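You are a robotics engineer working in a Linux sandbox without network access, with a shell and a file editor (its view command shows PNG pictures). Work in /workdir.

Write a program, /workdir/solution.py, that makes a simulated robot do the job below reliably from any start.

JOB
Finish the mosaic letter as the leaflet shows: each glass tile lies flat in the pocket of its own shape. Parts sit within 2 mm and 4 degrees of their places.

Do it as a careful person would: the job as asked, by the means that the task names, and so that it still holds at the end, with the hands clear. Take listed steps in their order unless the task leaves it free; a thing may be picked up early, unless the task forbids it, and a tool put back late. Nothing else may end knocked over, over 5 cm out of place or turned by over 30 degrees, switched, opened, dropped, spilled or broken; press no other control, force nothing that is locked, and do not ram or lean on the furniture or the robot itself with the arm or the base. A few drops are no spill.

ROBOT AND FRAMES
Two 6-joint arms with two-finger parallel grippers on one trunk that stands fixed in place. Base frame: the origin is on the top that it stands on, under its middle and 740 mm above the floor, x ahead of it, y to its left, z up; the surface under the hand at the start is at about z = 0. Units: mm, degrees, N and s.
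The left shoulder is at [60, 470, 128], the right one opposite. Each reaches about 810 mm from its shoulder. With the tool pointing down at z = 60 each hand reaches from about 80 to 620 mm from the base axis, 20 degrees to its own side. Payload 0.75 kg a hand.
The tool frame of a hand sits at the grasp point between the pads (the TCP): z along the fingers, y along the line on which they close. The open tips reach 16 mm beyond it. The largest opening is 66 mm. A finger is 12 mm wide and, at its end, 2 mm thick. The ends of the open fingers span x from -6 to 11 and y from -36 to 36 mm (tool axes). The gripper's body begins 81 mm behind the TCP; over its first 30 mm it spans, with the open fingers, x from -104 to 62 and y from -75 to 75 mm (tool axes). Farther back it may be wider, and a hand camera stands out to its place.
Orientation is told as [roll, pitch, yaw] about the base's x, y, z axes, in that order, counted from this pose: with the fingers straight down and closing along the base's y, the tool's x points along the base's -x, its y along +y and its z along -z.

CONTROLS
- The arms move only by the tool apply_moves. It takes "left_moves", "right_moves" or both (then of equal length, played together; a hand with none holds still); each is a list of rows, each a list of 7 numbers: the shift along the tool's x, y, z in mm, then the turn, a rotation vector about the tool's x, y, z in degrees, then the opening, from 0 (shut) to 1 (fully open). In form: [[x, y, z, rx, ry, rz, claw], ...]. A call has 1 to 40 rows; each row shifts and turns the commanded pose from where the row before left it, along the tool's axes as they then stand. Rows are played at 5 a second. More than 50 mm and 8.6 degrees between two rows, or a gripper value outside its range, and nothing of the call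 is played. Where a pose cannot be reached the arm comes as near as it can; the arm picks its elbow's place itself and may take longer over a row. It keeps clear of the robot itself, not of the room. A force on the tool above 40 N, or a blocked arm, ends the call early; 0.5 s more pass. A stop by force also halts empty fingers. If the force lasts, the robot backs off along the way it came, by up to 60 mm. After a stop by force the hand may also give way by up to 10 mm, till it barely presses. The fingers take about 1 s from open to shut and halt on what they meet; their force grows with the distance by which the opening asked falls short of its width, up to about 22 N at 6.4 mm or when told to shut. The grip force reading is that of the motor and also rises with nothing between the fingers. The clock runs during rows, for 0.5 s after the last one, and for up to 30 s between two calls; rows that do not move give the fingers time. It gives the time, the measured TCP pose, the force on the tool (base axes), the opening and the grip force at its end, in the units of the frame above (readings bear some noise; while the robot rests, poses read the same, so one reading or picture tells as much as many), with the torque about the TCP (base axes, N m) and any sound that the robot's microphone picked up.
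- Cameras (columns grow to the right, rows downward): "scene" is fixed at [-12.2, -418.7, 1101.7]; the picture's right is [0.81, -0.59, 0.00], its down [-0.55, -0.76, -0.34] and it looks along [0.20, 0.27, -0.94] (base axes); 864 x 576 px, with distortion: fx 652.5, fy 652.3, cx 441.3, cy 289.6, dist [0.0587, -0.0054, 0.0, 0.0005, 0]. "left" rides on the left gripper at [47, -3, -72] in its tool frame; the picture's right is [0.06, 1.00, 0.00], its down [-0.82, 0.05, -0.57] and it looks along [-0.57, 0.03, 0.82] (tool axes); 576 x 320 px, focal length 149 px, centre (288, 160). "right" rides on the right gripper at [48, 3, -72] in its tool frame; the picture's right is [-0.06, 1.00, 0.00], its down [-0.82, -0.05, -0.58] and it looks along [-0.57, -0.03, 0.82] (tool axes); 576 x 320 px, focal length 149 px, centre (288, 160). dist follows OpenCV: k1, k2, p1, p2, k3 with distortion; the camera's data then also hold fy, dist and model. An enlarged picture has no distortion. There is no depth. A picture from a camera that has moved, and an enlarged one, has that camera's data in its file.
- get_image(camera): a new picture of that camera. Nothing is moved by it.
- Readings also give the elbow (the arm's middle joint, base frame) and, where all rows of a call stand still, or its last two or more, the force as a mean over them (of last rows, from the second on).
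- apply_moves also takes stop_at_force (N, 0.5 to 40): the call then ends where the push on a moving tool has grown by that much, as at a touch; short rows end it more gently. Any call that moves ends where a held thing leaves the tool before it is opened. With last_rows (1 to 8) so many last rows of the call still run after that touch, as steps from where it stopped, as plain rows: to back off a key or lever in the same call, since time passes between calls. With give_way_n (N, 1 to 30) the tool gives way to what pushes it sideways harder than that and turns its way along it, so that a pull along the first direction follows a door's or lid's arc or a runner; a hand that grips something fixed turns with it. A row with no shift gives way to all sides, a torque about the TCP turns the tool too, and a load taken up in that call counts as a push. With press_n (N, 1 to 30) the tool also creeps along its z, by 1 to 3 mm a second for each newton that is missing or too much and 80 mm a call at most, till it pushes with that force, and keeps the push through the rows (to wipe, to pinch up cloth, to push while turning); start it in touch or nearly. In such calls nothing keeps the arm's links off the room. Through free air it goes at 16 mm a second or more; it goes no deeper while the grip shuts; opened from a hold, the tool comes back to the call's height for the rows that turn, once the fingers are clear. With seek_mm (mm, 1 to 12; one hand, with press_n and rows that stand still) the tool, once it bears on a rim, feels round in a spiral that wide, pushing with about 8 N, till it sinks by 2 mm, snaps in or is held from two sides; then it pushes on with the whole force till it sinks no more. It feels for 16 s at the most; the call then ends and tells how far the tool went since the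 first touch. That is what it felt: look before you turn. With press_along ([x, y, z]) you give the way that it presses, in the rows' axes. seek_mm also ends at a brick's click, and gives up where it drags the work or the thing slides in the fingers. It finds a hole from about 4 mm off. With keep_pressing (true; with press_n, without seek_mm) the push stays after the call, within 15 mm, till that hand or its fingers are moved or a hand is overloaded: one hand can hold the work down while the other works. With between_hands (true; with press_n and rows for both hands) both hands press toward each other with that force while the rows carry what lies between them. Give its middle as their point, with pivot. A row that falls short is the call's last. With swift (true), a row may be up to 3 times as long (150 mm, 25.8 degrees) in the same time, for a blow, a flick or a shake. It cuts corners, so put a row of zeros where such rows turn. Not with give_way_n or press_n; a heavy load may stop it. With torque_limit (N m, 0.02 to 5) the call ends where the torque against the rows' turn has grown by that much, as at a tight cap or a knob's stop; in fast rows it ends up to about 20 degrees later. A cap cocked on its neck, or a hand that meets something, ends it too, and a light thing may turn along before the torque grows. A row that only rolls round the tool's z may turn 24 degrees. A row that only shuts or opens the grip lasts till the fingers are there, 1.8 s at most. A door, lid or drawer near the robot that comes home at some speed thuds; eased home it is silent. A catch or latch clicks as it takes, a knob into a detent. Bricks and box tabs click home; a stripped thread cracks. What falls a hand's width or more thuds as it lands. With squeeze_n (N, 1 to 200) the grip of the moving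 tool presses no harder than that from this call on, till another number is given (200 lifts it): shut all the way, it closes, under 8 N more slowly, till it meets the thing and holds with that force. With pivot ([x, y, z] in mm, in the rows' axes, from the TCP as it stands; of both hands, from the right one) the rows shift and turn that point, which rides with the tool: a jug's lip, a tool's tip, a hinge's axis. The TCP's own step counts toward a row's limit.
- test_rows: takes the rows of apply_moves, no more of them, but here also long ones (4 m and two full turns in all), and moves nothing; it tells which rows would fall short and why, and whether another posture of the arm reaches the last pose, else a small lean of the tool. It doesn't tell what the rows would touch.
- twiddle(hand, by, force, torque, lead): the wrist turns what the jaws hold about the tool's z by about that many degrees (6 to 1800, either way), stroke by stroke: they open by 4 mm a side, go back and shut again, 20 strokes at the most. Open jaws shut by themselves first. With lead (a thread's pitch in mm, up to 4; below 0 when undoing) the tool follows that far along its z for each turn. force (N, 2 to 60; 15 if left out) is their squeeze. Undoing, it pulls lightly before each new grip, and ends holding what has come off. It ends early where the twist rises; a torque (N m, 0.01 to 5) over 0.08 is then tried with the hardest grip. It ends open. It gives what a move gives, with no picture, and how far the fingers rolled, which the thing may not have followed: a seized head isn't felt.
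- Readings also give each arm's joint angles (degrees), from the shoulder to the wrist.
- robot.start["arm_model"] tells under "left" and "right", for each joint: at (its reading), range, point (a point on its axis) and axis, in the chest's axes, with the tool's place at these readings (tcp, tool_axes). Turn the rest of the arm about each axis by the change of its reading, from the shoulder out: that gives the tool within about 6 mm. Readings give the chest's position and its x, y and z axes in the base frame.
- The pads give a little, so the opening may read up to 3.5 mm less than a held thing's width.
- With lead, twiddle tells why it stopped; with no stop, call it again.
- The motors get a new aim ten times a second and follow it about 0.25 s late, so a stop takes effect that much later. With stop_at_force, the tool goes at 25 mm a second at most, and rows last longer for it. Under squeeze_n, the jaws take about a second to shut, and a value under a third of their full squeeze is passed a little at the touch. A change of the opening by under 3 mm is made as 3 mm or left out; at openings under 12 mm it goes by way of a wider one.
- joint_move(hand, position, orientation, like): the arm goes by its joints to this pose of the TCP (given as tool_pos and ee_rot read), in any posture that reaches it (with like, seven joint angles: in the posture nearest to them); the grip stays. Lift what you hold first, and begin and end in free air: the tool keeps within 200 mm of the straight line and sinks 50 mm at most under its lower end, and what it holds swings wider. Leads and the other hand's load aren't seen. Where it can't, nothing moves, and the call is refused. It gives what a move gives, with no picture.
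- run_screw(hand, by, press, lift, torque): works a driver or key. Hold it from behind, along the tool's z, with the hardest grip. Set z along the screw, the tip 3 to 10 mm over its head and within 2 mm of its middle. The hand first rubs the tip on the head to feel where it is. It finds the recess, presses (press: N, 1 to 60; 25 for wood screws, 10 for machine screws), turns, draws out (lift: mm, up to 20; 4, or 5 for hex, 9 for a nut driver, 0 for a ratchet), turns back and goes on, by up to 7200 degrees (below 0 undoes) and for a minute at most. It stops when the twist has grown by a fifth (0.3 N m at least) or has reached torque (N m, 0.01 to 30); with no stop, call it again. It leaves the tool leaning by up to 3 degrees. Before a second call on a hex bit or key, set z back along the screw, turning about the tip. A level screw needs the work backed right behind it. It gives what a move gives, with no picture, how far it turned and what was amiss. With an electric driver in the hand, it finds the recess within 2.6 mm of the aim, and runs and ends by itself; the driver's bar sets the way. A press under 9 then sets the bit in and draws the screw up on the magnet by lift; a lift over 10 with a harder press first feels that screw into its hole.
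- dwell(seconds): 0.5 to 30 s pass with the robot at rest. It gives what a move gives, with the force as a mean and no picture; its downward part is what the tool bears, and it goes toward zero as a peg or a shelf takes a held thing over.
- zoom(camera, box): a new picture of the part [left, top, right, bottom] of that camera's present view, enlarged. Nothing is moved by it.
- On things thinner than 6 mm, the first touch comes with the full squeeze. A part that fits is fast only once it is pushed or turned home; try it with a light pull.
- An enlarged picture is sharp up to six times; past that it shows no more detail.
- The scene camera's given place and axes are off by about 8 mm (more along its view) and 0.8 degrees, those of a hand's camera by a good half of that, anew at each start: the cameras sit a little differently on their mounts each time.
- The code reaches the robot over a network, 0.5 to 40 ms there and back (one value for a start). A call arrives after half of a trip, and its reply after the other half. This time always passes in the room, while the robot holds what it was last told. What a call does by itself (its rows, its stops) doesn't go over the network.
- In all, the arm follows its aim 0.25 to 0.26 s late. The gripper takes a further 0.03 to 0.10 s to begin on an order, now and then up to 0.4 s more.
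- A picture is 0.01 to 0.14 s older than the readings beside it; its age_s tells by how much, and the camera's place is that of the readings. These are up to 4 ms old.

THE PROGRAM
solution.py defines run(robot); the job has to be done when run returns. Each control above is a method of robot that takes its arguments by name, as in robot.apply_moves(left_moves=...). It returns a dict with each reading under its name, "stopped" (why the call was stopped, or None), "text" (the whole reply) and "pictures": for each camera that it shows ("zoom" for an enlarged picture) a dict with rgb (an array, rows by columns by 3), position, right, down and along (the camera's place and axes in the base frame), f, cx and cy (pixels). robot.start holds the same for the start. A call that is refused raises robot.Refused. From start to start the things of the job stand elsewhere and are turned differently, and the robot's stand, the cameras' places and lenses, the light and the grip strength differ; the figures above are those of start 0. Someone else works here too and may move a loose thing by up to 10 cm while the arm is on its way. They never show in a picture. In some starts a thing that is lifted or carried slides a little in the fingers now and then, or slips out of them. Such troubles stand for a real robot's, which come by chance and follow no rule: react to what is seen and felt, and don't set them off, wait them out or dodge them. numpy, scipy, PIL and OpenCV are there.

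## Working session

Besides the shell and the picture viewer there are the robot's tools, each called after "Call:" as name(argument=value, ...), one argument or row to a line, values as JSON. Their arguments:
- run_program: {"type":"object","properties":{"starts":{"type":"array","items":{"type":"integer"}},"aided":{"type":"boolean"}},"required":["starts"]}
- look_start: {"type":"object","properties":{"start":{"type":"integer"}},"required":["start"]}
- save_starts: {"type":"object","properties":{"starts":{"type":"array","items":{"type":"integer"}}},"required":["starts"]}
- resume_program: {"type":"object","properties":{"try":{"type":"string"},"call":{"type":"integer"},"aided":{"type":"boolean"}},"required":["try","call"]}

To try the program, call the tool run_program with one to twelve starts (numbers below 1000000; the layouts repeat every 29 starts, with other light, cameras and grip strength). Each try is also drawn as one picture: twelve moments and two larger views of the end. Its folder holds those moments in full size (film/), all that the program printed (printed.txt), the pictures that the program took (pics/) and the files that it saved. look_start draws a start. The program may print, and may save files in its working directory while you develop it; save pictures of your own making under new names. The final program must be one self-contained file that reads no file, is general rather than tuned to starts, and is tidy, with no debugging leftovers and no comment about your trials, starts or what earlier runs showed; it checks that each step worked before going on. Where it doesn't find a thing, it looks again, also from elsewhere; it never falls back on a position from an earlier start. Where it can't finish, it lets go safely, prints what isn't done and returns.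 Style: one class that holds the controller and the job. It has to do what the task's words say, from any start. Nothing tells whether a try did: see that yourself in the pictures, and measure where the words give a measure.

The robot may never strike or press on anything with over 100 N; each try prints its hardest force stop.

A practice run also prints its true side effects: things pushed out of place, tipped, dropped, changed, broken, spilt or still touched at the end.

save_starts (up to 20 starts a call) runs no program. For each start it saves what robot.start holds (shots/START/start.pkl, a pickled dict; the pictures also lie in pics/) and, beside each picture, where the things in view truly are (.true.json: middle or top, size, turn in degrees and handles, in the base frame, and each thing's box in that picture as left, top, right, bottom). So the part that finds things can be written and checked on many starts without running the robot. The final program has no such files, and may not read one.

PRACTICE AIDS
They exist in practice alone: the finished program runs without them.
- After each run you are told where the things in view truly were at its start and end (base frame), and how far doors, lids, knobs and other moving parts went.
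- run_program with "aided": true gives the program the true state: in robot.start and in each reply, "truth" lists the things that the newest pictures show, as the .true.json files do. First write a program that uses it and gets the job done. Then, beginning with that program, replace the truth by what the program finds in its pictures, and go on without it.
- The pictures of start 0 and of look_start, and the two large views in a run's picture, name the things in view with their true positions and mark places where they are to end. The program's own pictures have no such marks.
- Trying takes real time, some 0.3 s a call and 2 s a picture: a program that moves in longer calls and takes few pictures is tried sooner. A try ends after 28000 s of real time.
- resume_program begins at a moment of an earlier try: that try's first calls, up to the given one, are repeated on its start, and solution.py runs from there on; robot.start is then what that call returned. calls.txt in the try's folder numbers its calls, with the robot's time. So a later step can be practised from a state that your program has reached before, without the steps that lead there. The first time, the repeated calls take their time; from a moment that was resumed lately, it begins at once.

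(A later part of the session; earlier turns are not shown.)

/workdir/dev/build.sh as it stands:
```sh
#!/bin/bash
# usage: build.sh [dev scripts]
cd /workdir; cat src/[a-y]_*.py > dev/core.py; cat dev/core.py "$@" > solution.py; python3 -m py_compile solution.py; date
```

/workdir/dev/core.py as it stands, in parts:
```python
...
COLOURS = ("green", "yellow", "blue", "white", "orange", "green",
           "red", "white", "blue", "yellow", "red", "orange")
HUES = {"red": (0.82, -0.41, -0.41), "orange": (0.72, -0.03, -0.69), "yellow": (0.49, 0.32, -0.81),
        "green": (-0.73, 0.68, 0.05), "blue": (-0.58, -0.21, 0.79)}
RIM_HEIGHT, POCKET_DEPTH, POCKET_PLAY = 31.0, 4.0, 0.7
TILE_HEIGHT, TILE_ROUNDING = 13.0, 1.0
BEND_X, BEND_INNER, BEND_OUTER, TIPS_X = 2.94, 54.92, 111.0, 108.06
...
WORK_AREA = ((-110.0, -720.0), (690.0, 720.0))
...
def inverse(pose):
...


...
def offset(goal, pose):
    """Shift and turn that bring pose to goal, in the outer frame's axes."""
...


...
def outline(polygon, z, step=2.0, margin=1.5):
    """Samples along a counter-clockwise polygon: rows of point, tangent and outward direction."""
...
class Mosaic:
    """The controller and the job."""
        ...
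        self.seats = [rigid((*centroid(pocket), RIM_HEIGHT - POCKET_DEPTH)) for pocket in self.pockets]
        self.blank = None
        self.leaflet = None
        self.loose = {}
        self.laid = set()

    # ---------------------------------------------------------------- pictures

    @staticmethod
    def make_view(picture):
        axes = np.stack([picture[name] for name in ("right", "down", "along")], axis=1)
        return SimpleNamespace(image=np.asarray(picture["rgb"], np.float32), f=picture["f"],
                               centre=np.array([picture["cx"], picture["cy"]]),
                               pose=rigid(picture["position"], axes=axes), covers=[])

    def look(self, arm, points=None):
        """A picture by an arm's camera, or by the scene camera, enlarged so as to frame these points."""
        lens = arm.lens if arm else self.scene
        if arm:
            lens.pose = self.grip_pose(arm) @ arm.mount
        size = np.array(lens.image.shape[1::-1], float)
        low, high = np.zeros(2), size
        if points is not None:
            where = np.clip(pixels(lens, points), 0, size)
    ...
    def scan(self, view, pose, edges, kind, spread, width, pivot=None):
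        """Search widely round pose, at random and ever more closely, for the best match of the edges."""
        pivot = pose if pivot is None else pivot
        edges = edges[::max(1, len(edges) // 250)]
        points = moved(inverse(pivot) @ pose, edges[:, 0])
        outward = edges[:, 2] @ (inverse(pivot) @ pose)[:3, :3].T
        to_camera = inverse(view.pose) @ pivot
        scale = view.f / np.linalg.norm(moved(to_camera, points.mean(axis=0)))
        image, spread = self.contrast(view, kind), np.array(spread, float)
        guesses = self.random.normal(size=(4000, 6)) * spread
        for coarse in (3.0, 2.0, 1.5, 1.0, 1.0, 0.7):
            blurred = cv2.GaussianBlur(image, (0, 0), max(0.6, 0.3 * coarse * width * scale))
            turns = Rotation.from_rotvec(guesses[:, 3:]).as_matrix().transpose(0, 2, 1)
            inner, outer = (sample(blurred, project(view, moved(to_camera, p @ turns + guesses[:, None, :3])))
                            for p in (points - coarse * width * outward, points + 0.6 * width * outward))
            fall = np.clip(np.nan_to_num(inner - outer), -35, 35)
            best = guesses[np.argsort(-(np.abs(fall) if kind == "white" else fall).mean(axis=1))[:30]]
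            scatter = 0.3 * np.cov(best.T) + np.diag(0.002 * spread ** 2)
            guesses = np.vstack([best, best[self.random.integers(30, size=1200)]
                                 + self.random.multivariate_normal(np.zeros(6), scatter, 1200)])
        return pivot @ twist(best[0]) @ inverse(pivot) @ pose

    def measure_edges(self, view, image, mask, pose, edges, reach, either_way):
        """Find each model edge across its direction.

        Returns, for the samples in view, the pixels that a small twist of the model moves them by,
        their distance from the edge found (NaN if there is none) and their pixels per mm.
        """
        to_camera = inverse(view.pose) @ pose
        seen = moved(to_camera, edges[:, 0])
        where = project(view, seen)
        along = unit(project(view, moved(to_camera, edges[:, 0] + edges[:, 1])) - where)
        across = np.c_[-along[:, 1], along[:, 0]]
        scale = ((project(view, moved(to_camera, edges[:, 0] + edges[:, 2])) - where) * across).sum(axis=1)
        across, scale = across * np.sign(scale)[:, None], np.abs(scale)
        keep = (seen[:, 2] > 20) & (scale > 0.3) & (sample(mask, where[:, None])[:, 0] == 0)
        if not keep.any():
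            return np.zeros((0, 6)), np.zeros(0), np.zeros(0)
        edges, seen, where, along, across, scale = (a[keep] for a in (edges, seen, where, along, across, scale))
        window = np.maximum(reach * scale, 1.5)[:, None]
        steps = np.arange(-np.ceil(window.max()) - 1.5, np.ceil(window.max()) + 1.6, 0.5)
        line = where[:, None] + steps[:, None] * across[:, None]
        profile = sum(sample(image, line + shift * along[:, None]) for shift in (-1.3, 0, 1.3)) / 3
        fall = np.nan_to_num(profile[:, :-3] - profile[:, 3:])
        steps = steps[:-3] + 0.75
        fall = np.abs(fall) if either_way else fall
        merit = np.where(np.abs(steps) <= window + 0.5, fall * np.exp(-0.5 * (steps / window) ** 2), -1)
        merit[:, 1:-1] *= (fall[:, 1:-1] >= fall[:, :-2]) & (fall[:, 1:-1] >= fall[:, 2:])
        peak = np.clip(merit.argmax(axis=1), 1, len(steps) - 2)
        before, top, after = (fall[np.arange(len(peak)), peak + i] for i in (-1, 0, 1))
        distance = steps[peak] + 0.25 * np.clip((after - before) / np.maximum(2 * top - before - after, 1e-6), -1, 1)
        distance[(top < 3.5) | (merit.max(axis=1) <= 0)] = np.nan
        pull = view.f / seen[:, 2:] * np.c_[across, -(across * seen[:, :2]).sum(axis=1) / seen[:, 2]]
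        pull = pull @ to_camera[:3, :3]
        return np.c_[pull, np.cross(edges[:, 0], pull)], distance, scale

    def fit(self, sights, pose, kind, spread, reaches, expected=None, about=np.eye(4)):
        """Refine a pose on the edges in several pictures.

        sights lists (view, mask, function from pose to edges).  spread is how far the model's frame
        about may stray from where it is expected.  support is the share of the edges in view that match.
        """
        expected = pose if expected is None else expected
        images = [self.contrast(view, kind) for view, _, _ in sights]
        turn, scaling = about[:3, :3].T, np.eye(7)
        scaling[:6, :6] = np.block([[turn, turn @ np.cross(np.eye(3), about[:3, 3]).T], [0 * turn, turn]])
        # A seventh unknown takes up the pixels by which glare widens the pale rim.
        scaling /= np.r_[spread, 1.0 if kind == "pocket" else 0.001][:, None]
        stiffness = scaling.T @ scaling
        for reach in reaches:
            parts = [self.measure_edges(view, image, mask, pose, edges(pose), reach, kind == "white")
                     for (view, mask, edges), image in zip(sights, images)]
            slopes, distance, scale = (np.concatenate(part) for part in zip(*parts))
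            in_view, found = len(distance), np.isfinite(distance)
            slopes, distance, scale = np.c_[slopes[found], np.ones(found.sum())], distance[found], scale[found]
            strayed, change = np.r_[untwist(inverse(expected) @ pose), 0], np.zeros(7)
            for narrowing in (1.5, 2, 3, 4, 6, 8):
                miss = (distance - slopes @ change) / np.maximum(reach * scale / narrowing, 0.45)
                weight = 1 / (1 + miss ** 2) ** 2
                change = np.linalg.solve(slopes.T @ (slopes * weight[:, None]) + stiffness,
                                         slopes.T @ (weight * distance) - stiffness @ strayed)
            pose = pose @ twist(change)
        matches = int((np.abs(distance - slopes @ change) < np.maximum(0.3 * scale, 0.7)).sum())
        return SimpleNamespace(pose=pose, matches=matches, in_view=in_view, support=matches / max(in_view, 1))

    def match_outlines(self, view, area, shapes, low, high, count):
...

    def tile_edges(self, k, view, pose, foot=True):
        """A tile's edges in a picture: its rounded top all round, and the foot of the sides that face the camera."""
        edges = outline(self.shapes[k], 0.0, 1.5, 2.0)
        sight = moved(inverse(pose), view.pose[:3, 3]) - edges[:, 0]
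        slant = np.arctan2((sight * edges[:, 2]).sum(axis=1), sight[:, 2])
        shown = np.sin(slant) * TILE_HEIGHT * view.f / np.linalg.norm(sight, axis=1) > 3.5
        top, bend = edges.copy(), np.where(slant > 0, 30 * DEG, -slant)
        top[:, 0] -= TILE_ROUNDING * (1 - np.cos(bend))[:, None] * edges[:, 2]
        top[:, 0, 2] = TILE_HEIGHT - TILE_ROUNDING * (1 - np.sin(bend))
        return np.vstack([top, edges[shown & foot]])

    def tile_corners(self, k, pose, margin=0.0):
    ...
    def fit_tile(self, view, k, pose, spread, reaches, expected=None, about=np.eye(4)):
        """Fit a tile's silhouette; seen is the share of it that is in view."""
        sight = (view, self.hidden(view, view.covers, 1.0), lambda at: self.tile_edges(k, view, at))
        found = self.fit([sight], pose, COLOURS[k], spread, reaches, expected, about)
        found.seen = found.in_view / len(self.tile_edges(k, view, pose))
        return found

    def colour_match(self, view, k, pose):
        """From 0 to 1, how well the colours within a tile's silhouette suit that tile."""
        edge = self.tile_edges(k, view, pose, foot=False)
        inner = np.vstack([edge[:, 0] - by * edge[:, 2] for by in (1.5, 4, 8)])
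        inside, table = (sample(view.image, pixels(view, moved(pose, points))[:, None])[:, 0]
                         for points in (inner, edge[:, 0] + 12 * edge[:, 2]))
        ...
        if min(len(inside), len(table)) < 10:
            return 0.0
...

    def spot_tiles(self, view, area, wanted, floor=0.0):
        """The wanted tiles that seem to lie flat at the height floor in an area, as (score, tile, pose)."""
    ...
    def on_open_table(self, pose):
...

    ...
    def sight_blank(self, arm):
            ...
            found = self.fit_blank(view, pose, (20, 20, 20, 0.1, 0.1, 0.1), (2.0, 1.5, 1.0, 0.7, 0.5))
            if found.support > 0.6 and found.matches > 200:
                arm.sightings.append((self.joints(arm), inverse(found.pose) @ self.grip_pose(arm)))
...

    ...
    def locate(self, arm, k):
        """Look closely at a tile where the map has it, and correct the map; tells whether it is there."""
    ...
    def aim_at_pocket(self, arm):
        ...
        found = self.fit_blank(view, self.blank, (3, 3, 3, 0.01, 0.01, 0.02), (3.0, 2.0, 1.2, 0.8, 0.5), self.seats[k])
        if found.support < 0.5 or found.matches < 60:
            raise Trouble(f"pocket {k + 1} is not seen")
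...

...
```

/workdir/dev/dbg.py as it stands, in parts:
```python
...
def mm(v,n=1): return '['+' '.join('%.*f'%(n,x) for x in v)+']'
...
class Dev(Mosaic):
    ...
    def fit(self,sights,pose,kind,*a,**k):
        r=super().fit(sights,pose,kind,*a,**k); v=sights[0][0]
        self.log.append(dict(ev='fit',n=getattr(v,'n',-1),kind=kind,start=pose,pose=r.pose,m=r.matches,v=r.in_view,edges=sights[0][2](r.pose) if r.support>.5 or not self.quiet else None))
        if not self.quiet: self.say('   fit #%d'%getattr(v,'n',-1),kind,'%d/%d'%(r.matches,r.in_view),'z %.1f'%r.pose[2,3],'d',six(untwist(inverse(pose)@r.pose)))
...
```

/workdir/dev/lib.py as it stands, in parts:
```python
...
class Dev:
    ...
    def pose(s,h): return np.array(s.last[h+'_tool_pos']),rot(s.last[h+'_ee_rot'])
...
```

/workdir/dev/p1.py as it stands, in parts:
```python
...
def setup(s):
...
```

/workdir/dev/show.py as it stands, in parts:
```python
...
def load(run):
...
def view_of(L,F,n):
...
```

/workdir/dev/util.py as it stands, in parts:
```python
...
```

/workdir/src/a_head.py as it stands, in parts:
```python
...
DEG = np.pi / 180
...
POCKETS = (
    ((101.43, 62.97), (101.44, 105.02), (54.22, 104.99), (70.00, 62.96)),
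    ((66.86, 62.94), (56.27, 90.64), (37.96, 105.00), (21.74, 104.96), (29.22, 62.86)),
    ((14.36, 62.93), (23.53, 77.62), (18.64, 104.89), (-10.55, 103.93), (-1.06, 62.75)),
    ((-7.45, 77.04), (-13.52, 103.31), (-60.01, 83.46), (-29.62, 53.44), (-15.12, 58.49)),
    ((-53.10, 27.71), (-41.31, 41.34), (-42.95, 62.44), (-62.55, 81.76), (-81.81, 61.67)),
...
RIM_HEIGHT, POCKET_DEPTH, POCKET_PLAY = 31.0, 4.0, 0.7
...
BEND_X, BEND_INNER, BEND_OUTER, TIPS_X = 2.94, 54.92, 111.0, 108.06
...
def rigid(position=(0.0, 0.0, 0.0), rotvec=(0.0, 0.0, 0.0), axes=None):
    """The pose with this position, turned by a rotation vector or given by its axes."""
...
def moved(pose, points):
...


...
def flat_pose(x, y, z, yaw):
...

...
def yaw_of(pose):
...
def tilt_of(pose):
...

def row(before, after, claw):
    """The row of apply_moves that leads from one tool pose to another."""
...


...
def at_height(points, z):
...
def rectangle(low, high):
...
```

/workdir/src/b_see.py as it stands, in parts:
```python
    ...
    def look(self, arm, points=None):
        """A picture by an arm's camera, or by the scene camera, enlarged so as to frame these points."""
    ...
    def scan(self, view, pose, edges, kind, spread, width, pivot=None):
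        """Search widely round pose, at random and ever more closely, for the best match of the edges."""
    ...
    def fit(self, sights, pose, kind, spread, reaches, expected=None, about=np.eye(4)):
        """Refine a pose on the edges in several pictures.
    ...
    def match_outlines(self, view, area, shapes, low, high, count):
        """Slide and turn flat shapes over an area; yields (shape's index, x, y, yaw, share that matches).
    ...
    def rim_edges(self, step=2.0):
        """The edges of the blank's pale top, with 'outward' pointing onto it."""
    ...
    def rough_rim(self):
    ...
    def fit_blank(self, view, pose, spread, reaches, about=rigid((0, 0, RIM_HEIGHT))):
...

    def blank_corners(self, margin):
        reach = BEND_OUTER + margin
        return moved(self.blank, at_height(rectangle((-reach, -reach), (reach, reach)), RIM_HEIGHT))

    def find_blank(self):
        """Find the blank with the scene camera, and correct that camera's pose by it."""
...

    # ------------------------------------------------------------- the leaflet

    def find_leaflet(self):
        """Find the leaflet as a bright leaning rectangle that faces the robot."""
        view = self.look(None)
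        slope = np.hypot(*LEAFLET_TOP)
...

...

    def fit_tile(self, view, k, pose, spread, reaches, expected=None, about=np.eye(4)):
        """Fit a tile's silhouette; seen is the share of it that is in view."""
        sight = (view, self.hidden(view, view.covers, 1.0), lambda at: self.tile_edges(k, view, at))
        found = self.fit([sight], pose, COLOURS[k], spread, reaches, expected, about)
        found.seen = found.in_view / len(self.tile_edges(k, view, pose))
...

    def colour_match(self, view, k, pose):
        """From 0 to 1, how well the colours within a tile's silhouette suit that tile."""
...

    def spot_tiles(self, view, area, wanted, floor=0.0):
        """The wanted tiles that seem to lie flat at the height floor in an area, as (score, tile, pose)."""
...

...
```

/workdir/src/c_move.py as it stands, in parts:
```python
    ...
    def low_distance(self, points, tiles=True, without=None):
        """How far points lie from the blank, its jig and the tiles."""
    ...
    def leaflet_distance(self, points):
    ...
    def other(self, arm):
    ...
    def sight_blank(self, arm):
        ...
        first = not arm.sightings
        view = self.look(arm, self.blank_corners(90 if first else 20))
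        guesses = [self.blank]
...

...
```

View /workdir/dev/view/s.png

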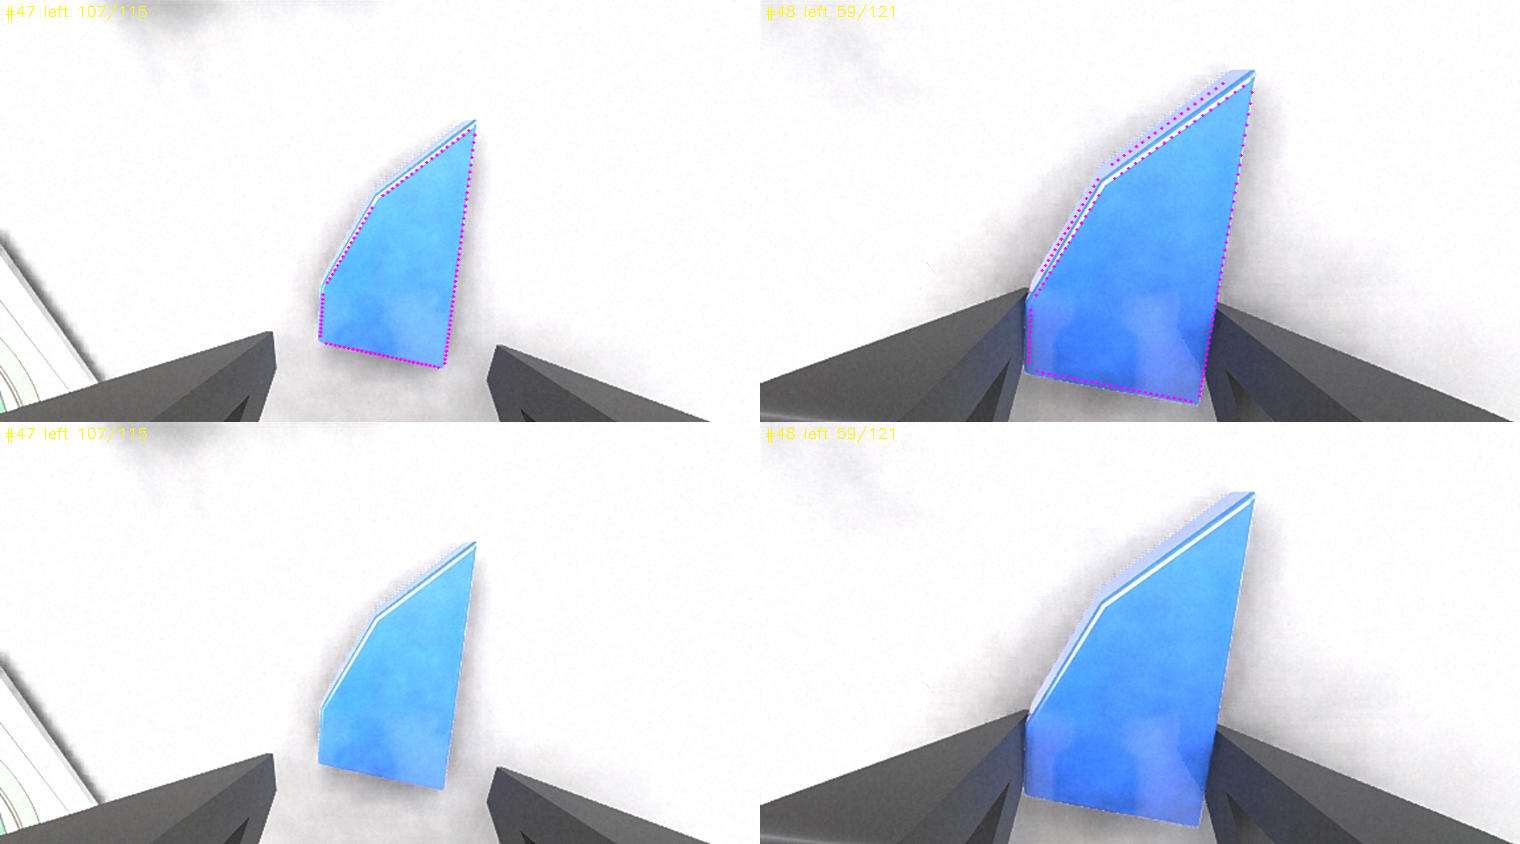

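View /workdir/start0/pics/000_scene.png

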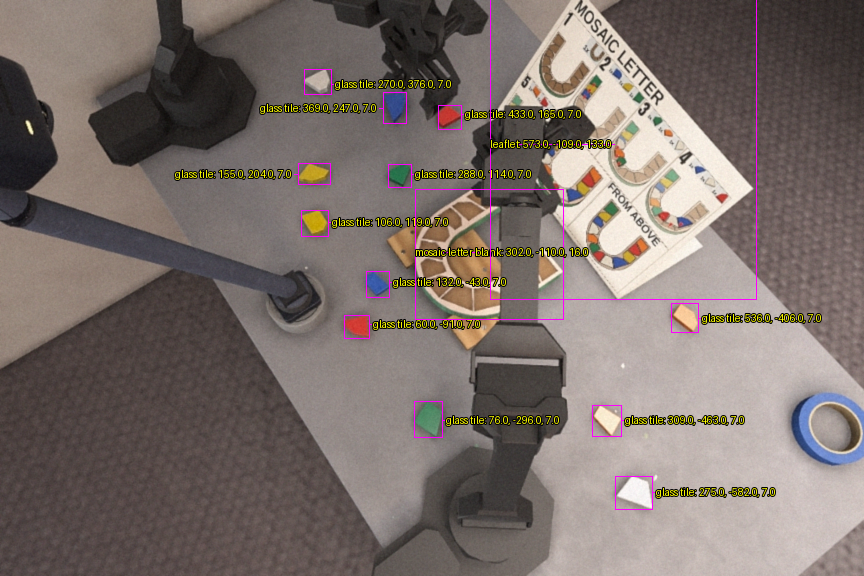

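```bash
cd /workdir && cp -r src dev/src_v1 && python3 - <<'EOF'
import re
s=open('src/b_see.py').read()

s=s.replace('''    @staticmethod
    def contrast(view, kind):
        """An image whose values fall as one leaves a thing of this kind across its outline."""
        if kind in HUES:
            return view.image @ np.float32(HUES[kind])
''','''    @staticmethod
    def contrast(view, kind, pose):
        """An image whose values fall as one leaves a thing of this kind, at about this pose, across its outline."""
        if kind in HUES:
            glint = 1 + 2 * int(GLINT_WIDTH / 2 * view.f / np.linalg.norm(pose[:3, 3] - view.pose[:3, 3]) + 0.5)
            return cv2.morphologyEx(view.image @ np.float32(HUES[kind]), cv2.MORPH_CLOSE,
                                    cv2.getStructuringElement(cv2.MORPH_ELLIPSE, (glint, glint)))
''')
s=s.replace("image, spread = self.contrast(view, kind), np.array(spread, float)","image, spread = self.contrast(view, kind, pose), np.array(spread, float)")
s=s.replace("images = [self.contrast(view, kind) for view, _, _ in sights]","images = [self.contrast(view, kind, pose) for view, _, _ in sights]")
s=s.replace('''        Returns, for the samples in view, the pixels that a small twist of the model moves them by,
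        their distance from the edge found (NaN if there is none) and their pixels per mm.
''','''        Returns which samples are in view and, for those, the pixels that a small twist of the model
        moves them by, their distance from the edge found (NaN if there is none) and their pixels per mm.
''')
s=s.replace("return np.zeros((0, 6)), np.zeros(0), np.zeros(0)","return keep, np.zeros((0, 6)), np.zeros(0), np.zeros(0)")
s=s.replace("return np.c_[pull, np.cross(edges[:, 0], pull)], distance, scale","return keep, np.c_[pull, np.cross(edges[:, 0], pull)], distance, scale")
s=s.replace('''            slopes, distance, scale = (np.concatenate(part) for part in zip(*parts))
            in_view, found = len(distance), np.isfinite(distance)
''','''            in_view, slopes, distance, scale = (np.concatenate(part) for part in zip(*parts))
            found = np.isfinite(distance)
''')
s=s.replace('''        matches = int((np.abs(distance - slopes @ change) < np.maximum(0.3 * scale, 0.7)).sum())
        return SimpleNamespace(pose=pose, matches=matches, in_view=in_view, support=matches / max(in_view, 1))
''','''        matched = np.zeros_like(in_view)
        matched[np.flatnonzero(in_view)[found]] = np.abs(distance - slopes @ change) < np.maximum(0.3 * scale, 0.7)
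        return SimpleNamespace(pose=pose, matched=matched, in_view=in_view,
                               support=matched.sum() / max(in_view.sum(), 1))
''')
s=s.replace('''    def tile_edges(self, k, view, pose, foot=True):
        """A tile's edges in a picture: its rounded top all round, and the foot of the sides that face the camera."""
''','''    def tile_edges(self, k, view, pose):
        """A tile's edges in a picture: its rounded top, then its foot, with no outward direction where unseen."""
''')
s=s.replace('''        return np.vstack([top, edges[shown & foot]])
''','''        edges[~shown, 2] = 0
        return np.vstack([top, edges])
''')
s=s.replace('''        """Fit a tile's silhouette; seen is the share of it that is in view."""
''','''        """Fit a tile's edges; a side matches by its top or its foot, and seen is the share that is in view."""
''')
s=s.replace('''        found.seen = found.in_view / len(self.tile_edges(k, view, pose))
''','''        matched, in_view = (flags.reshape(2, -1).any(axis=0) for flags in (found.matched, found.in_view))
        found.support, found.seen = matched.sum() / max(in_view.sum(), 1), in_view.mean()
''')
s=s.replace("edge = self.tile_edges(k, view, pose, foot=False)","edge = outline(self.shapes[k], TILE_HEIGHT, 1.5, 2.0)")
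open('src/b_see.py','w').write(s)
a=open('src/a_head.py').read()
a=a.replace("TILE_HEIGHT, TILE_ROUNDING = 13.0, 1.0","TILE_HEIGHT, TILE_ROUNDING, GLINT_WIDTH = 13.0, 1.0, 1.4")
open('src/a_head.py','w').write(a)
c=open('src/c_move.py').read(); c=c.replace("found.matches > 200","found.matched.sum() > 200"); open('src/c_move.py','w').write(c)
c=open('src/e_job.py').read(); c=c.replace("found.matches < 60","found.matched.sum() < 60"); open('src/e_job.py','w').write(c)
d=open('dev/dbg.py').read(); d=d.replace("r.matches","r.matched.sum()").replace("r.in_view","r.in_view.sum()"); open('dev/dbg.py','w').write(d)
EOF
bash dev/build.sh
cat > dev/t3.py <<'EOF'
from show import *
import core
class Fake: start=pickle.load(open('../shots/1/start.pkl','rb'))
m=Mosaic(Fake())
for run in sys.argv[1:]:
    L,F=load(run); looks=[l for l in L if l['ev']=='look' and l['cam']!='scene']
    for e in looks:
        fits=[l for l in L if l['ev']=='fit' and l['n']==e['n'] and l['kind'] in COLOURS]
        if not fits: continue
        f=fits[0]; v,e=view_of(L,F,e['n'])
        if e['load'] is None:
            ks=[k for k in e['loose'] if COLOURS[k]==f['kind']]; k=min(ks,key=lambda k:np.linalg.norm(e['loose'][k][:3,3]-f['pose'][:3,3]))
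            m.loose=dict(e['loose']); m.look=lambda *a:v; ft=Mosaic.fit_tile; res=[]
            def fit_tile(*a,**kw):
                r=ft(m,*a,**kw); res.append(r); return r
            m.fit_tile=fit_tile; m.locate(None,k); r=res[-1]; tag='loc'; del m.fit_tile
        else:
            k,lp=e['load']; onT=(e['grip']@lp)[2,3]<10
            r=m.fit_tile(v,k,f['start'],(2,2,.3,.003,.003,.08) if onT else (1,.3,1,.003,.01,.02),(2.5,1.5,.8,.5),about=inverse(lp)); tag='grip' if onT else 'lay'
        d=offset(r.pose,f['pose'])
        print(e['n'],tag,k,COLOURS[k],'old %.2f new %.2f seen %.2f z %.1f'%(f['m']/max(f['v'],1),r.support,r.seen,r.pose[2,3]),'d',np.r_[d[:3],np.degrees(d[5])].round(1))
EOF
cd dev && python3 t3.py 015_start1 015_start12 015_start3 015_start10 > /tmp/t3.txt; python3 - <<'EOF'
import re,numpy as np
rows=[l.split() for l in open('/tmp/t3.txt')]
for tag in ('loc','grip','lay'):
    R=[r for r in rows if r[1]==tag]; o=np.array([float(r[5]) for r in R]); n=np.array([float(r[7]) for r in R])
    print(tag,len(R),'old',np.percentile(o,[0,10,50]).round(2),'new',np.percentile(n,[0,10,50]).round(2))
for l in open('/tmp/t3.txt'):
    r=l.split(); d=np.array(re.findall(r'-?\d+\.\d*',l.split('d [')[1]),float)
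    if float(r[7])<.8 or np.abs(d).max()>.6: print(l.rstrip())
EOF
```

```text
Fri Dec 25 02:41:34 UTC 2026
loc 34 old [0.   0.75 0.92] new [0.   0.89 1.  ]
grip 33 old [0.49 0.7  0.82] new [0.7  0.93 1.  ]
lay 30 old [0.64 0.69 0.78] new [0.82 0.92 0.98]
40 loc 6 red old 0.77 new 1.00 seen 1.00 z -1.6 d [ 1.1 -0.   1.4 -0. ]
47 loc 8 blue old 0.93 new 0.98 seen 1.00 z -0.4 d [ 0.2 -1.7  2.7 -0. ]
48 grip 8 blue old 0.49 new 0.70 seen 0.77 z -3.0 d [-0.3 -1.5 -0.  -0.2]
34 grip 2 blue old 0.66 new 1.00 seen 0.73 z -0.3 d [ 0.2 -0.7  0.6 -0. ]
36 grip 2 blue old 0.60 new 0.98 seen 0.73 z 0.1 d [-0.3 -0.8  0.7 -0.1]
48 grip 6 red old 0.74 new 0.97 seen 0.79 z 0.1 d [ 0.5 -0.8  0.9 -0. ]
23 loc 1 yellow old 0.39 new 0.93 seen 1.00 z 0.4 d [ 1.7 -1.7  3.1  2.8]
25 loc 0 green old 0.00 new 0.00 seen 0.67 z 3.3 d [  7.6  23.5   2.7 -27. ]
```

```bash
cd /workdir/dev && cat p1.py && (python3 p1.py $(seq 0 14) > /tmp/p1a.txt & python3 p1.py $(seq 15 28) > /tmp/p1b.txt; wait); cat /tmp/p1a.txt /tmp/p1b.txt | cut -c1-260
```

```text
from util import *; from core import *
import time,sys,re
class Fake:
    def test_rows(self,**k): return {'text':'every row is in reach'}
def setup(s):
    r=Fake(); r.start=pickle.load(open(f'../shots/{s}/start.pkl','rb')); m=Mosaic(r)
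    for a in m.arms: a.aim=m.joints(a)
    T=[];
    for c in('scene','left','right'):
        for t in json.load(open(f'../shots/{s}/pics/000_{c}.true.json'))['things']:
            if not any(t['centre']==u['centre'] for u in T): T.append(t)
    B=[t for t in T if t['name'].startswith('mosaic')][0]; L=[t for t in T if t['name']=='leaflet'][0]
    m.blank=flat_pose(*B['centre'][:2],0,0); m.leaflet=flat_pose(*L['centre'][:2],0,(L['yaw']+90)*DEG)@rigid((-96.5,0,0))
    sizes=np.array([np.ptp(sh,axis=0)[::-1] for sh in m.shapes])
    for t in T:
        if t['name']=='glass tile':
            d=np.linalg.norm(sizes-t['size'][:2],axis=1)
            for k in m.loose: d[k]+=1.5
            k=int(d.argmin()); sh=m.shapes[k]
            m.loose[k]=flat_pose(*t['centre'][:2],0,(t['yaw']+90)*DEG)@rigid((*-(sh.min(0)+sh.max(0))/2,0))
    return m
if __name__=='__main__':
  for s in map(int,sys.argv[1:]):
    m=setup(s); out=[]; t0=time.time()
    for k in range(12):
        o='%d'%k
        for it in range(3):
            if k not in m.loose: o+='?'; break
            p=m.plan(k,it>0)
            if p is None: o+='!!!(%.0f,%.0f)'%tuple(m.loose[k][:2,3]); break
            arm,g,spot=p; lean=round(tilt_of(g.pose)/DEG); o+=arm.name[0].upper()+('~%d'%lean if lean else '')
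            if spot is None: break
            m.loose[k]=spot; o+='>'
        m.loose.pop(k,None); m.laid.add(k); out.append(o)
    print(s,m.blank[:2,3],*out,'%.0fs'%(time.time()-t0),flush=True)Traceback (most recent call last):
  File "/workdir/dev/p1.py", line 29, in <module>
    p=m.plan(k,it>0)
  File "/workdir/dev/core.py", line 1061, in plan
    if cost < np.inf and self.allowed(arm, self.loose[k] @ grasp.pose):
                         ~~~~~~~~~~~~^^^^^^^^^^^^^^^^^^^^^^^^^^^^^^^^^
  File "/workdir/dev/core.py", line 1013, in allowed
    self.park(self.other(arm))
    ~~~~~~~~~^^^^^^^^^^^^^^^^^
  File "/workdir/dev/core.py", line 822, in park
    self.follow(arm, path)
    ~~~~~~~~~~~^^^^^^^^^^^
  File "/workdir/dev/core.py", line 763, in follow
    self.play(arm, aims)
    ~~~~~~~~~^^^^^^^^^^^
  File "/workdir/dev/core.py", line 735, in play
    self.reading = self.robot.apply_moves(**{arm.name + "_moves": rows[first:first + 40]})
                   ^^^^^^^^^^^^^^^^^^^^^^
AttributeError: 'Fake' object has no attribute 'apply_moves'
Traceback (most recent call last):
  File "/workdir/dev/p1.py", line 29, in <module>
    p=m.plan(k,it>0)
  File "/workdir/dev/core.py", line 1061, in plan
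    if cost < np.inf and self.allowed(arm, self.loose[k] @ grasp.pose):
                         ~~~~~~~~~~~~^^^^^^^^^^^^^^^^^^^^^^^^^^^^^^^^^
  File "/workdir/dev/core.py", line 1013, in allowed
    self.park(self.other(arm))
    ~~~~~~~~~^^^^^^^^^^^^^^^^^
  File "/workdir/dev/core.py", line 822, in park
    self.follow(arm, path)
    ~~~~~~~~~~~^^^^^^^^^^^
  File "/workdir/dev/core.py", line 763, in follow
    self.play(arm, aims)
    ~~~~~~~~~^^^^^^^^^^^
  File "/workdir/dev/core.py", line 735, in play
    self.reading = self.robot.apply_moves(**{arm.name + "_moves": rows[first:first + 40]})
                   ^^^^^^^^^^^^^^^^^^^^^^
AttributeError: 'Fake' object has no attribute 'apply_moves'
```

```bash
cd /workdir/dev && sed -i 's/m=Mosaic(r)$/m=Mosaic(r); m.allowed=lambda *a:True/' p1.py && export OMP_NUM_THREADS=1 OPENBLAS_NUM_THREADS=1 && (python3 p1.py $(seq 0 14) > /tmp/p1a.txt & python3 p1.py $(seq 15 28) > /tmp/p1b.txt; wait); cat /tmp/p1a.txt /tmp/p1b.txt | cut -c1-260
```

```text
0 [ 302. -110.] 0R 1L 2L 3L 4R 5L 6R 7R 8L>R 9R~12 10L>R 11R 5s
1 [252. -10.] 0L 1L 2R 3L 4R 5L 6R 7R 8L 9L>L~12 10L>R 11? 5s
2 [302.  90.] 0R>L 1L 2R>L 3L 4R>L 5L 6R 7R 8L 9L 10L 11R 7s
3 [302.  90.] 0R>L 1L 2L 3L 4R>L 5L 6R 7R 8L 9L 10L 11L 6s
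4 [302. -10.] 0R>L 1L 2L 3L 4R 5L~12 6R 7R 8L~12 9L>R 10L>R 11R 7s
5 [252.  40.] 0R>L 1L 2R>L 3L 4R 5L 6R 7R 8L 9L 10L 11R 5s
6 [302. -10.] 0R>L 1L 2R~12 3L 4R 5L 6R 7R 8L~12 9L>R 10L>R 11R 7s
7 [302.  90.] 0R>L 1L 2R>L 3L 4R>L 5L 6R 7R 8L 9L 10L 11R 7s
8 [302. 140.] 0R>L 1L 2R>L 3L 4R>L 5L 6R~12 7R~12 8L 9L 10L 11R>L 9s
9 [302. -10.] 0R>L 1L 2R~12 3L 4R 5L 6R 7R 8L~12 9L>R 10L>R 11R~12 7s
10 [302.  90.] 0R>L 1L 2R>L 3L 4R>L 5L 6R 7R 8L 9L 10L 11R 7s
11 [252. -60.] 0R 1L 2R 3L 4R 5L 6R 7R 8L>R 9L>R 10L>R 11R 6s
12 [302. -10.] 0R>L 1L 2R~12 3L 4R 5L 6R 7R 8L~12 9L>R 10L>R 11R 7s
13 [302.  90.] 0R>L 1L 2R>L 3L 4R>L 5L 6R 7R 8L 9L 10L 11R 7s
14 [302. 140.] 0R>L 1L 2L~12 3L 4R>L 5L 6R~12 7R~12 8L 9L 10L 11L 5s
15 [302.  40.] 0R>L 1L 2R>L 3L 4R~12 5L 6R 7R 8L 9L 10L~12 11R 5s
16 [ 302. -110.] 0R 1L 2R 3L 4R 5R 6? 7R 8R 9L>R 10L>R 11R 5s
17 [302.  90.] 0R>L 1L 2R>L 3L 4L~12 5L 6R 7R 8L 9L 10L 11R 6s
18 [252. 140.] 0L 1L 2R>L 3L 4R>L 5L 6R~12 7R~12 8L 9L 10L 11L 6s
19 [302. -10.] 0R>L 1L 2R~12 3L 4R 5L 6R 7R 8L~12 9L>R 10L>R 11R 7s
20 [302.  90.] 0R>L 1L 2R>L 3L 4R>L 5L 6R 7R 8L 9L 10? 11R 6s
21 [302. -10.] 0R>L 1L 2R~12 3L 4R 5L 6R 7R 8L~12 9L>R 10L>R 11R 7s
22 [302. -10.] 0R>L 1L 2R~12 3L 4R 5L 6R 7R 8L~12 9L>R 10L>R 11R 7s
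23 [302.  90.] 0R>L 1L 2R>L 3L 4R~12>L 5L 6R 7R 8L 9L 10L 11R 7s
24 [252. -10.] 0R>L 1L 2R 3L 4R 5L 6R 7R~12 8L 9L>R 10L>R 11R 7s
25 [ 302. -110.] 0R 1L 2R 3L 4R 5R 6R 7R 8L>R 9L>R 10L>R 11R 7s
26 [302. -10.] 0R>L 1L 2R~12 3L 4R 5L 6R 7R 8L~12 9L>R 10R 11R 6s
27 [302. -10.] 0R>L 1L 2R~12 3L 4R 5L 6R 7R 8L~12 9L>R 10R~12 11R 5s
28 [302.  40.] 0R>L 1L 2R>L 3L 4L 5L 6R 7R 8L 9L 10L~12 11R 5s
```

```bash
cd /workdir/dev && ls ../runs/015_start12 && head -30 ../runs/015_start12/log.txt | cut -c1-200 && cat > t4.py <<'EOF'
from show import *
import p1
for run in sys.argv[1:]:
    s=int(run.split('start')[1]); T=p1.setup(s); m=p1.setup(s); L,F=load(run)
    looks=[l for l in L if l['ev']=='look' and l['cam']=='scene'][-6:]
    (x0,y0),(x1,y1)=WORK_AREA; out=[]
    for e,(xs,ys) in zip(looks,itertools.product(itertools.pairwise(np.linspace(x0,x1,3)),itertools.pairwise(np.linspace(y0,y1,4)))):
        v,e=view_of(L,F,e['n']); m.blank=e['blank']
        out+=[s for s in m.spot_tiles(v,((xs[0]-35,ys[0]-35),(xs[1]+35,ys[1]+35)),range(12)) if m.on_open_table(s[2])]
    tr={k:max([sc for sc,j,p in out if j==k and np.linalg.norm(p[:2,3]-T.loose[k][:2,3])<18],default=0) for k in T.loose}
    fa=sorted([(round(sc,2),j,[k for k in T.loose if np.linalg.norm(p[:2,3]-T.loose[k][:2,3])<25]) for sc,j,p in out if j not in T.loose or np.linalg.norm(p[:2,3]-T.loose[j][:2,3])>=18],reverse=True)[:6]
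    print(run,'true',[round(float(tr[k]),2) for k in sorted(tr)],'\n   false',[(float(a),b,c) for a,b,c in fa])
EOF
python3 t4.py 015_start1 015_start3 015_start10 015_start12
```

```text
calls.txt
film
film.png
log.pkl
log.txt
pics
printed.txt
solution.py
   4    fit #1 pocket 1229/1230 z 3.1 d [-0.1 0.4 -0.4 -0.4 -0.1 -0.2]
  10    fit #3 finger 144/144 z 2.4 d [-0.2 0.5 -0.2 -0.5 -0.0 0.8]
  13    fit #5 pocket 1143/1143 z -4.3 d [-1.1 1.0 1.5 -0.3 1.1 -0.1]
  16    fit #6 pocket 1046/1046 z 1.1 d [0.6 -0.0 -0.0 -0.0 0.3 0.2]
  24    fit #7 pocket 688/700 z 0.0 d [0.5 -0.9 2.0 -1.4 0.2 0.6]
  28    fit #8 pocket 1072/1077 z -0.3 d [-1.2 0.0 1.0 -0.2 0.4 -0.4]
  31    fit #9 pocket 1153/1153 z -0.0 d [-0.7 0.7 0.4 -0.1 0.1 -0.2]
  31 CAL True True
  34    fit #10 finger 144/144 z 0.0 d [0.3 0.1 -1.0 0.1 -0.0 0.2]
  40    fit #12 pocket 1180/1180 z -6.0 d [-0.5 -0.5 0.8 -0.3 0.1 -0.0]
  43    fit #13 pocket 1108/1121 z -0.8 d [-1.4 -0.2 0.8 0.0 0.1 0.4]
  50    fit #14 pocket 870/881 z 0.5 d [0.9 0.6 1.2 0.1 0.2 -0.1]
  55    fit #15 pocket 1070/1078 z -0.3 d [0.3 0.0 0.1 -0.1 0.1 0.1]
  58    fit #16 pocket 1146/1157 z 0.0 d [-0.9 -0.7 0.6 -0.1 -0.0 -0.1]
  58 CAL True True
  61   spot #17 4:0.76(305,-336) 6:0.91(190,-272) 10:0.60(188,-271)
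  61   spot #18 0:0.85(259,-183) 2:0.84(105,-195) 3:0.93(292,210) 3:0.68(245,-58) 3:0.57(229,-20) 4:0.93(254,45) 4:0.60(232,-20) 4:0.66(139,-78) 5:0.80(135,86) 6:0.74(230,-20) 6:0.58(254,47) 6:0.60(16
  61   spot #19 1:0.95(163,358) 1:0.61(295,293) 7:0.55(293,210) 9:0.96(294,292) 9:0.58(163,360)
  61   spot #20 3:0.75(470,-341) 4:0.81(305,-336) 7:0.85(472,-339) 7:0.55(698,-245) 11:0.55(306,-337)
  61   spot #21 1:0.70(356,72) 1:0.61(398,76) 3:0.61(287,67) 3:0.94(292,210) 4:0.56(409,-98) 4:0.55(323,74) 4:0.67(557,138) 4:0.56(553,-159) 7:0.67(286,69) 9:0.60(338,-98) 9:0.57(398,75) 9:0.56(409,-9
  61   spot #22 1:0.62(295,293) 3:0.56(498,232) 8:0.94(375,384) 9:0.96(294,292)
  61 PLAN 0 green [259 -183] right lean 0 cost 0.0 -> [145 0] (1s; real 109)
  69    fit #23 green 119/133 z 0.3 d [0.3 0.0 -1.3 0.0 -0.0 -0.1]
  70    steer [-1.0 0.5 -8.5 -0.1 -0.1 0.5] -> 1 True [-0.0 0.4 -0.6 -0.0 -0.2 0.3]
  71    steer [-0.2 -0.4 0.7 0.1 0.1 -0.3] -> 0 True 
  73    fit #24 green 78/105 z 0.3 d [-0.0 -0.3 -0.1 0.0 -0.0 -0.0]
  73    load True [-0.2 -0.2 -1.6 -0.1 0.2 0.4] open 39.6/40.6
  81    steer [0.5 0.4 3.4 0.3 0.0 0.1] -> 3 True [0.6 -0.0 1.8 0.1 0.1 -0.0]
  82    LOWER [-0.2 0.1 0.5 -0.4 -0.1 -0.0] F [-1.5, -6.9, 8.0]
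  84 PLAN 0 green [145 0] left lean 0 cost 0.0  (0s; real 135)
015_start1 true [0.0, 0.96, 0.92, 0.96, 0.92, 0.96, 0.93, 0.92, 0.96, 0.83, 0.54] 
   false [(0.78, 7, [3]), (0.78, 3, [7]), (0.66, 11, [4]), (0.64, 10, [6]), (0.64, 1, [9]), (0.6, 9, [1])]
015_start3 true [0.68, 0.92, 0.4, 0.98, 0.62, 0.81, 0.96, 0.92, 0.95, 0.84, 0.91, 0.69] 
   false [(0.81, 3, [0]), (0.76, 3, [7]), (0.74, 7, [0]), (0.72, 7, [3]), (0.67, 11, []), (0.67, 6, [10])]
015_start10 true [0.89, 0.85, 0.0, 0.9, 0.66, 0.95, 0.71, 0.0, 0.88, 0.53, 0.94, 0.0] 
   false [(0.82, 11, []), (0.74, 7, [3]), (0.71, 7, []), (0.7, 11, [4]), (0.68, 5, [0]), (0.66, 6, [10])]
015_start12 true [0.96, 0.95, 0.85, 0.94, 0.97, 0.8, 0.95, 0.89, 0.95, 0.96, 0.85, 0.72] 
   false [(0.74, 7, [3]), (0.72, 3, [7]), (0.66, 4, [11]), (0.64, 10, [6]), (0.64, 1, [9]), (0.63, 11, [4])]
```

```bash
cd /workdir && python3 - <<'EOF'
s=open('src/b_see.py').read()
i=s.index('    def spot_tiles(self'); 
s=s[:i]+'''    def fit_perched(self, view, k, guess):
        """Fit a tile that may lean on something, from several first guesses at its tilt."""
        middle = rigid((0, 0, TILE_HEIGHT))
        tilts = [(0, 0, 0)] + [(0.35 * np.cos(way), 0.35 * np.sin(way), 0) for way in np.arange(6) * 60 * DEG]
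        fits = [self.fit_tile(view, k, guess @ middle @ rigid(rotvec=tilt) @ inverse(middle),
                              (10, 10, 15, 0.2, 0.2, 0.2), (4.0, 3.0, 2.0, 1.2, 0.8, 0.5), middle) for tilt in tilts]
        return max(fits, key=lambda found: found.support + 0.002 * found.matched.sum() - 0.1 * tilt_of(found.pose))

    def plausible(self, view, k, pose):
        """Whether a tile could rest in this pose, and be seen there."""
        underside = moved(pose, outline(self.shapes[k], 0.0, 6.0, 0.0)[:, 0])
        inside = np.minimum(self.low_distance(underside, tiles=False), underside[:, 2]).min() < -7
        afloat = np.minimum(self.low_distance(underside, without=k), underside[:, 2]).min() > 7
        top = moved(pose, (0, 0, TILE_HEIGHT))
        ray = top + np.outer(np.geomspace(0.002, 1, 60), view.pose[:3, 3] - top)
        return not inside and not afloat and self.leaflet_distance(ray).min() > 0

    def spot_tiles(self, view, area, wanted, flat=True):
        """The wanted tiles that seem to lie in an area, flat on the table or not, as (score, tile, pose)."""
        spotted, floor = [], 0.0 if flat else 0.7 * RIM_HEIGHT
        shapes = [outline(self.shapes[k], 0, 6.0, 3.0) for k in wanted]
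        for index, x, y, yaw, share in self.match_outlines(view, area, shapes, floor, floor + TILE_HEIGHT - 1,
                                                           5 if flat else 12):
            k, pose = wanted[index], flat_pose(x, y, floor, yaw)
            if share < 0.4 or self.colour_match(view, k, pose) == 0:
                continue
            if flat:
                found = self.fit_tile(view, k, pose, (5, 5, 1, 0.003, 0.003, 0.2), (3.0, 2.0, 1.2, 0.8))
                score, pose = (share + found.support) / 2, flat_pose(*found.pose[:2, 3], 0, yaw_of(found.pose))
            else:
                found = self.fit_perched(view, k, pose)
                score, pose = found.support - 0.08, found.pose
            if self.plausible(view, k, pose):
                score *= min(1.0, found.seen + 0.15) * (0.6 + 0.4 * self.colour_match(view, k, pose))
                spotted.append((score, k, pose))
        return spotted

    def note_tiles(self, spotted):
        """Enter the surest of these sightings in the map, one for each tile and for each place."""
        noted = {}
        for score, k, pose in sorted(spotted, key=lambda sighting: -sighting[0]):
            if score > 0.77 and k not in noted and apart(pose, noted.values()):
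                noted[k] = pose
        self.loose = {**{k: pose for k, pose in self.loose.items() if apart(pose, noted.values())}, **noted}

    def unlaid(self):
        return [k for k in range(len(POCKETS)) if k not in self.laid]

    def missing(self):
        return [k for k in self.unlaid() if k not in self.loose]

    def survey(self):
        """Look for all loose tiles with the scene camera, part by part of the table; gives all sightings."""
        (x0, y0), (x1, y1) = WORK_AREA
        spotted = []
        for xs, ys in itertools.product(itertools.pairwise(np.linspace(x0, x1, 3)),
                                        itertools.pairwise(np.linspace(y0, y1, 4))):
            area = ((xs[0] - 35, ys[0] - 35), (xs[1] + 35, ys[1] + 35))
            spotted += self.spot_tiles(self.look(None, at_height(rectangle(*area), 0)), area, self.unlaid())
        self.note_tiles(spotted)
        return spotted
'''
s=s.replace('''    def fit_tile(self, view, k, pose, spread, reaches, expected=None, about=np.eye(4)):''','''    def fit_tile(self, view, k, pose, spread, reaches, about=np.eye(4)):''')
s=s.replace("found = self.fit([sight], pose, COLOURS[k], spread, reaches, expected, about)","found = self.fit([sight], pose, COLOURS[k], spread, reaches, about=about)")
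s=s.replace('''        edges[~shown, 2] = 0
''','''        edges[~shown | (k in self.laid), 2] = 0
''')
# blank and leaflet from any camera
i=s.index('    def find_blank(self'); j=s.index('    # ------------------------------------------------------------- the leaflet')
s=s[:i]+'''    def find_blank(self, arm):
        """Find the blank with an arm's camera, or with the scene camera, whose pose is then corrected by it."""
        view = self.look(arm)
        for _, x, y, yaw, _ in self.match_outlines(view, WORK_AREA, [self.rough_rim()], RIM_HEIGHT, RIM_HEIGHT, 4):
            guess = flat_pose(x, y, 0, yaw)
            view = self.look(arm, self.blank_corners(guess, 15))
            pose = self.scan(view, guess, self.rim_edges(), "pocket", (4, 4, 6, 0.02, 0.02, 0.03), 1.8)
            found = self.fit_blank(view, pose, (15, 15, 15, 0.03, 0.03, 0.05), (1.5, 1.0, 0.7, 0.5))
            if found.support > 0.55:
                self.blank = flat_pose(*found.pose[:2, 3], 0, yaw_of(found.pose))
                if not arm:
                    self.scene.pose = self.blank @ inverse(found.pose) @ self.scene.pose
                return True
        return False

'''+s[j:]
s=s.replace('''    def blank_corners(self, margin):
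        reach = BEND_OUTER + margin
        return moved(self.blank, at_height''','''    @staticmethod
    def blank_corners(pose, margin):
        reach = BEND_OUTER + margin
        return moved(pose, at_height''')
s=s.replace('''    def find_leaflet(self):
        """Find the leaflet as a bright leaning rectangle that faces the robot."""
        view = self.look(None)''','''    def find_leaflet(self, arm):
        """Find the leaflet as a bright leaning rectangle that faces the robot."""
        view = self.look(arm)''')
open('src/b_see.py','w').write(s)

a=open('src/a_head.py').read()
a=a.replace('''def row(before''','''def apart(pose, others):
    """Whether a tile in this pose is another one than those in the other poses."""
    return all(np.linalg.norm(pose[:3, 3] - other[:3, 3]) >= 22 for other in others)


def row(before''')
open('src/a_head.py','w').write(a)
c=open('src/c_move.py').read(); c=c.replace("self.blank_corners(90 if first else 20)","self.blank_corners(self.blank, 90 if first else 20)"); open('src/c_move.py','w').write(c)
EOF
bash dev/build.sh; cd dev; sed -i 's/ if m.on_open_table(s\[2\])//' t4.py; python3 t4.py 015_start1 015_start3 015_start10 015_start12
cat > t5.py <<'EOF'
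from show import *
import p1
for s in map(int,sys.argv[1:]):
    m=p1.setup(s); T=m.leaflet; m.look=lambda *a:m.scene
    sc=m.find_leaflet(None); print(s,'%.2f'%sc,(m.leaflet-T)[:2,3].round(),end='; ')
EOF
python3 t5.py $(seq 0 2 28); grep -n "left the tool" ../runs/015_start3/log.txt ../runs/015_start3/printed.txt; python3 - <<'EOF'
import pickle,numpy as np
L=pickle.load(open('/workdir/runs/015_start3/log.pkl','rb')); print([l for l in L if l['ev']=='play'][-1]['text'])
EOF
```

```text
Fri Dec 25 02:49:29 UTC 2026
015_start1 true [0.0, 0.96, 0.92, 0.96, 0.93, 0.96, 0.93, 0.92, 0.96, 0.83, 0.54] 
   false [(0.78, 7, [3]), (0.78, 3, [7]), (0.66, 11, [4]), (0.64, 10, [6]), (0.64, 1, [9]), (0.6, 9, [1])]
015_start3 true [0.67, 0.92, 0.4, 0.98, 0.62, 0.81, 0.96, 0.92, 0.95, 0.84, 0.91, 0.69] 
   false [(0.81, 3, [0]), (0.76, 3, [7]), (0.74, 7, [0]), (0.72, 7, [3]), (0.67, 6, [10]), (0.57, 9, [1])]
015_start10 true [0.89, 0.85, 0.0, 0.9, 0.66, 0.95, 0.71, 0.0, 0.88, 0.53, 0.94, 0.0] 
   false [(0.74, 7, [3]), (0.71, 7, []), (0.7, 11, [4]), (0.68, 5, [0]), (0.66, 6, [10]), (0.66, 2, [8])]
015_start12 true [0.96, 0.95, 0.85, 0.94, 0.97, 0.8, 0.95, 0.89, 0.95, 0.96, 0.85, 0.72] 
   false [(0.74, 7, [3]), (0.72, 3, [7]), (0.66, 4, [11]), (0.64, 10, [6]), (0.64, 1, [9]), (0.63, 11, [4])]
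0 0.22 [15. 27.]; 2 0.33 [17. -1.]; 4 0.15 [43.  1.]; 6 0.19 [17. 39.]; 8 0.29 [-28.   5.]; 10 0.31 [ 61. -38.]; 12 0.19 [18. -4.]; 14 0.21 [-52. -14.]; 16 0.16 [ 32. -27.]; 18 0.25 [24. 22.]; 20 0.28 [ 14. -15.]; 22 0.28 [  4. -11.]; 24 0.27 [11. 40.]; 26 0.30 [-7. -4.]; 28 0.21 [40. 10.]; ../runs/015_start3/log.txt:41: 110 TROUBLE the left arm stopped: stopped in row 7 (left hand): the held thing left the tool; the commanded pose is now the measured one
../runs/015_start3/printed.txt:1:the left arm stopped: stopped in row 7 (left hand): the held thing left the tool; the commanded pose is now the measured one
time: 110.0
left_tool_pos: [272.9, 222.6, 66.5]
left_ee_rot: [1.7, -1.1, -12.1]
left_ft_force: [-0.2, 1.8, -1.2]
left_ft_torque: [-0.31, -0.14, 0.01]
left_opening: 0.0
left_gripper_force: 18.4
left_jo
```

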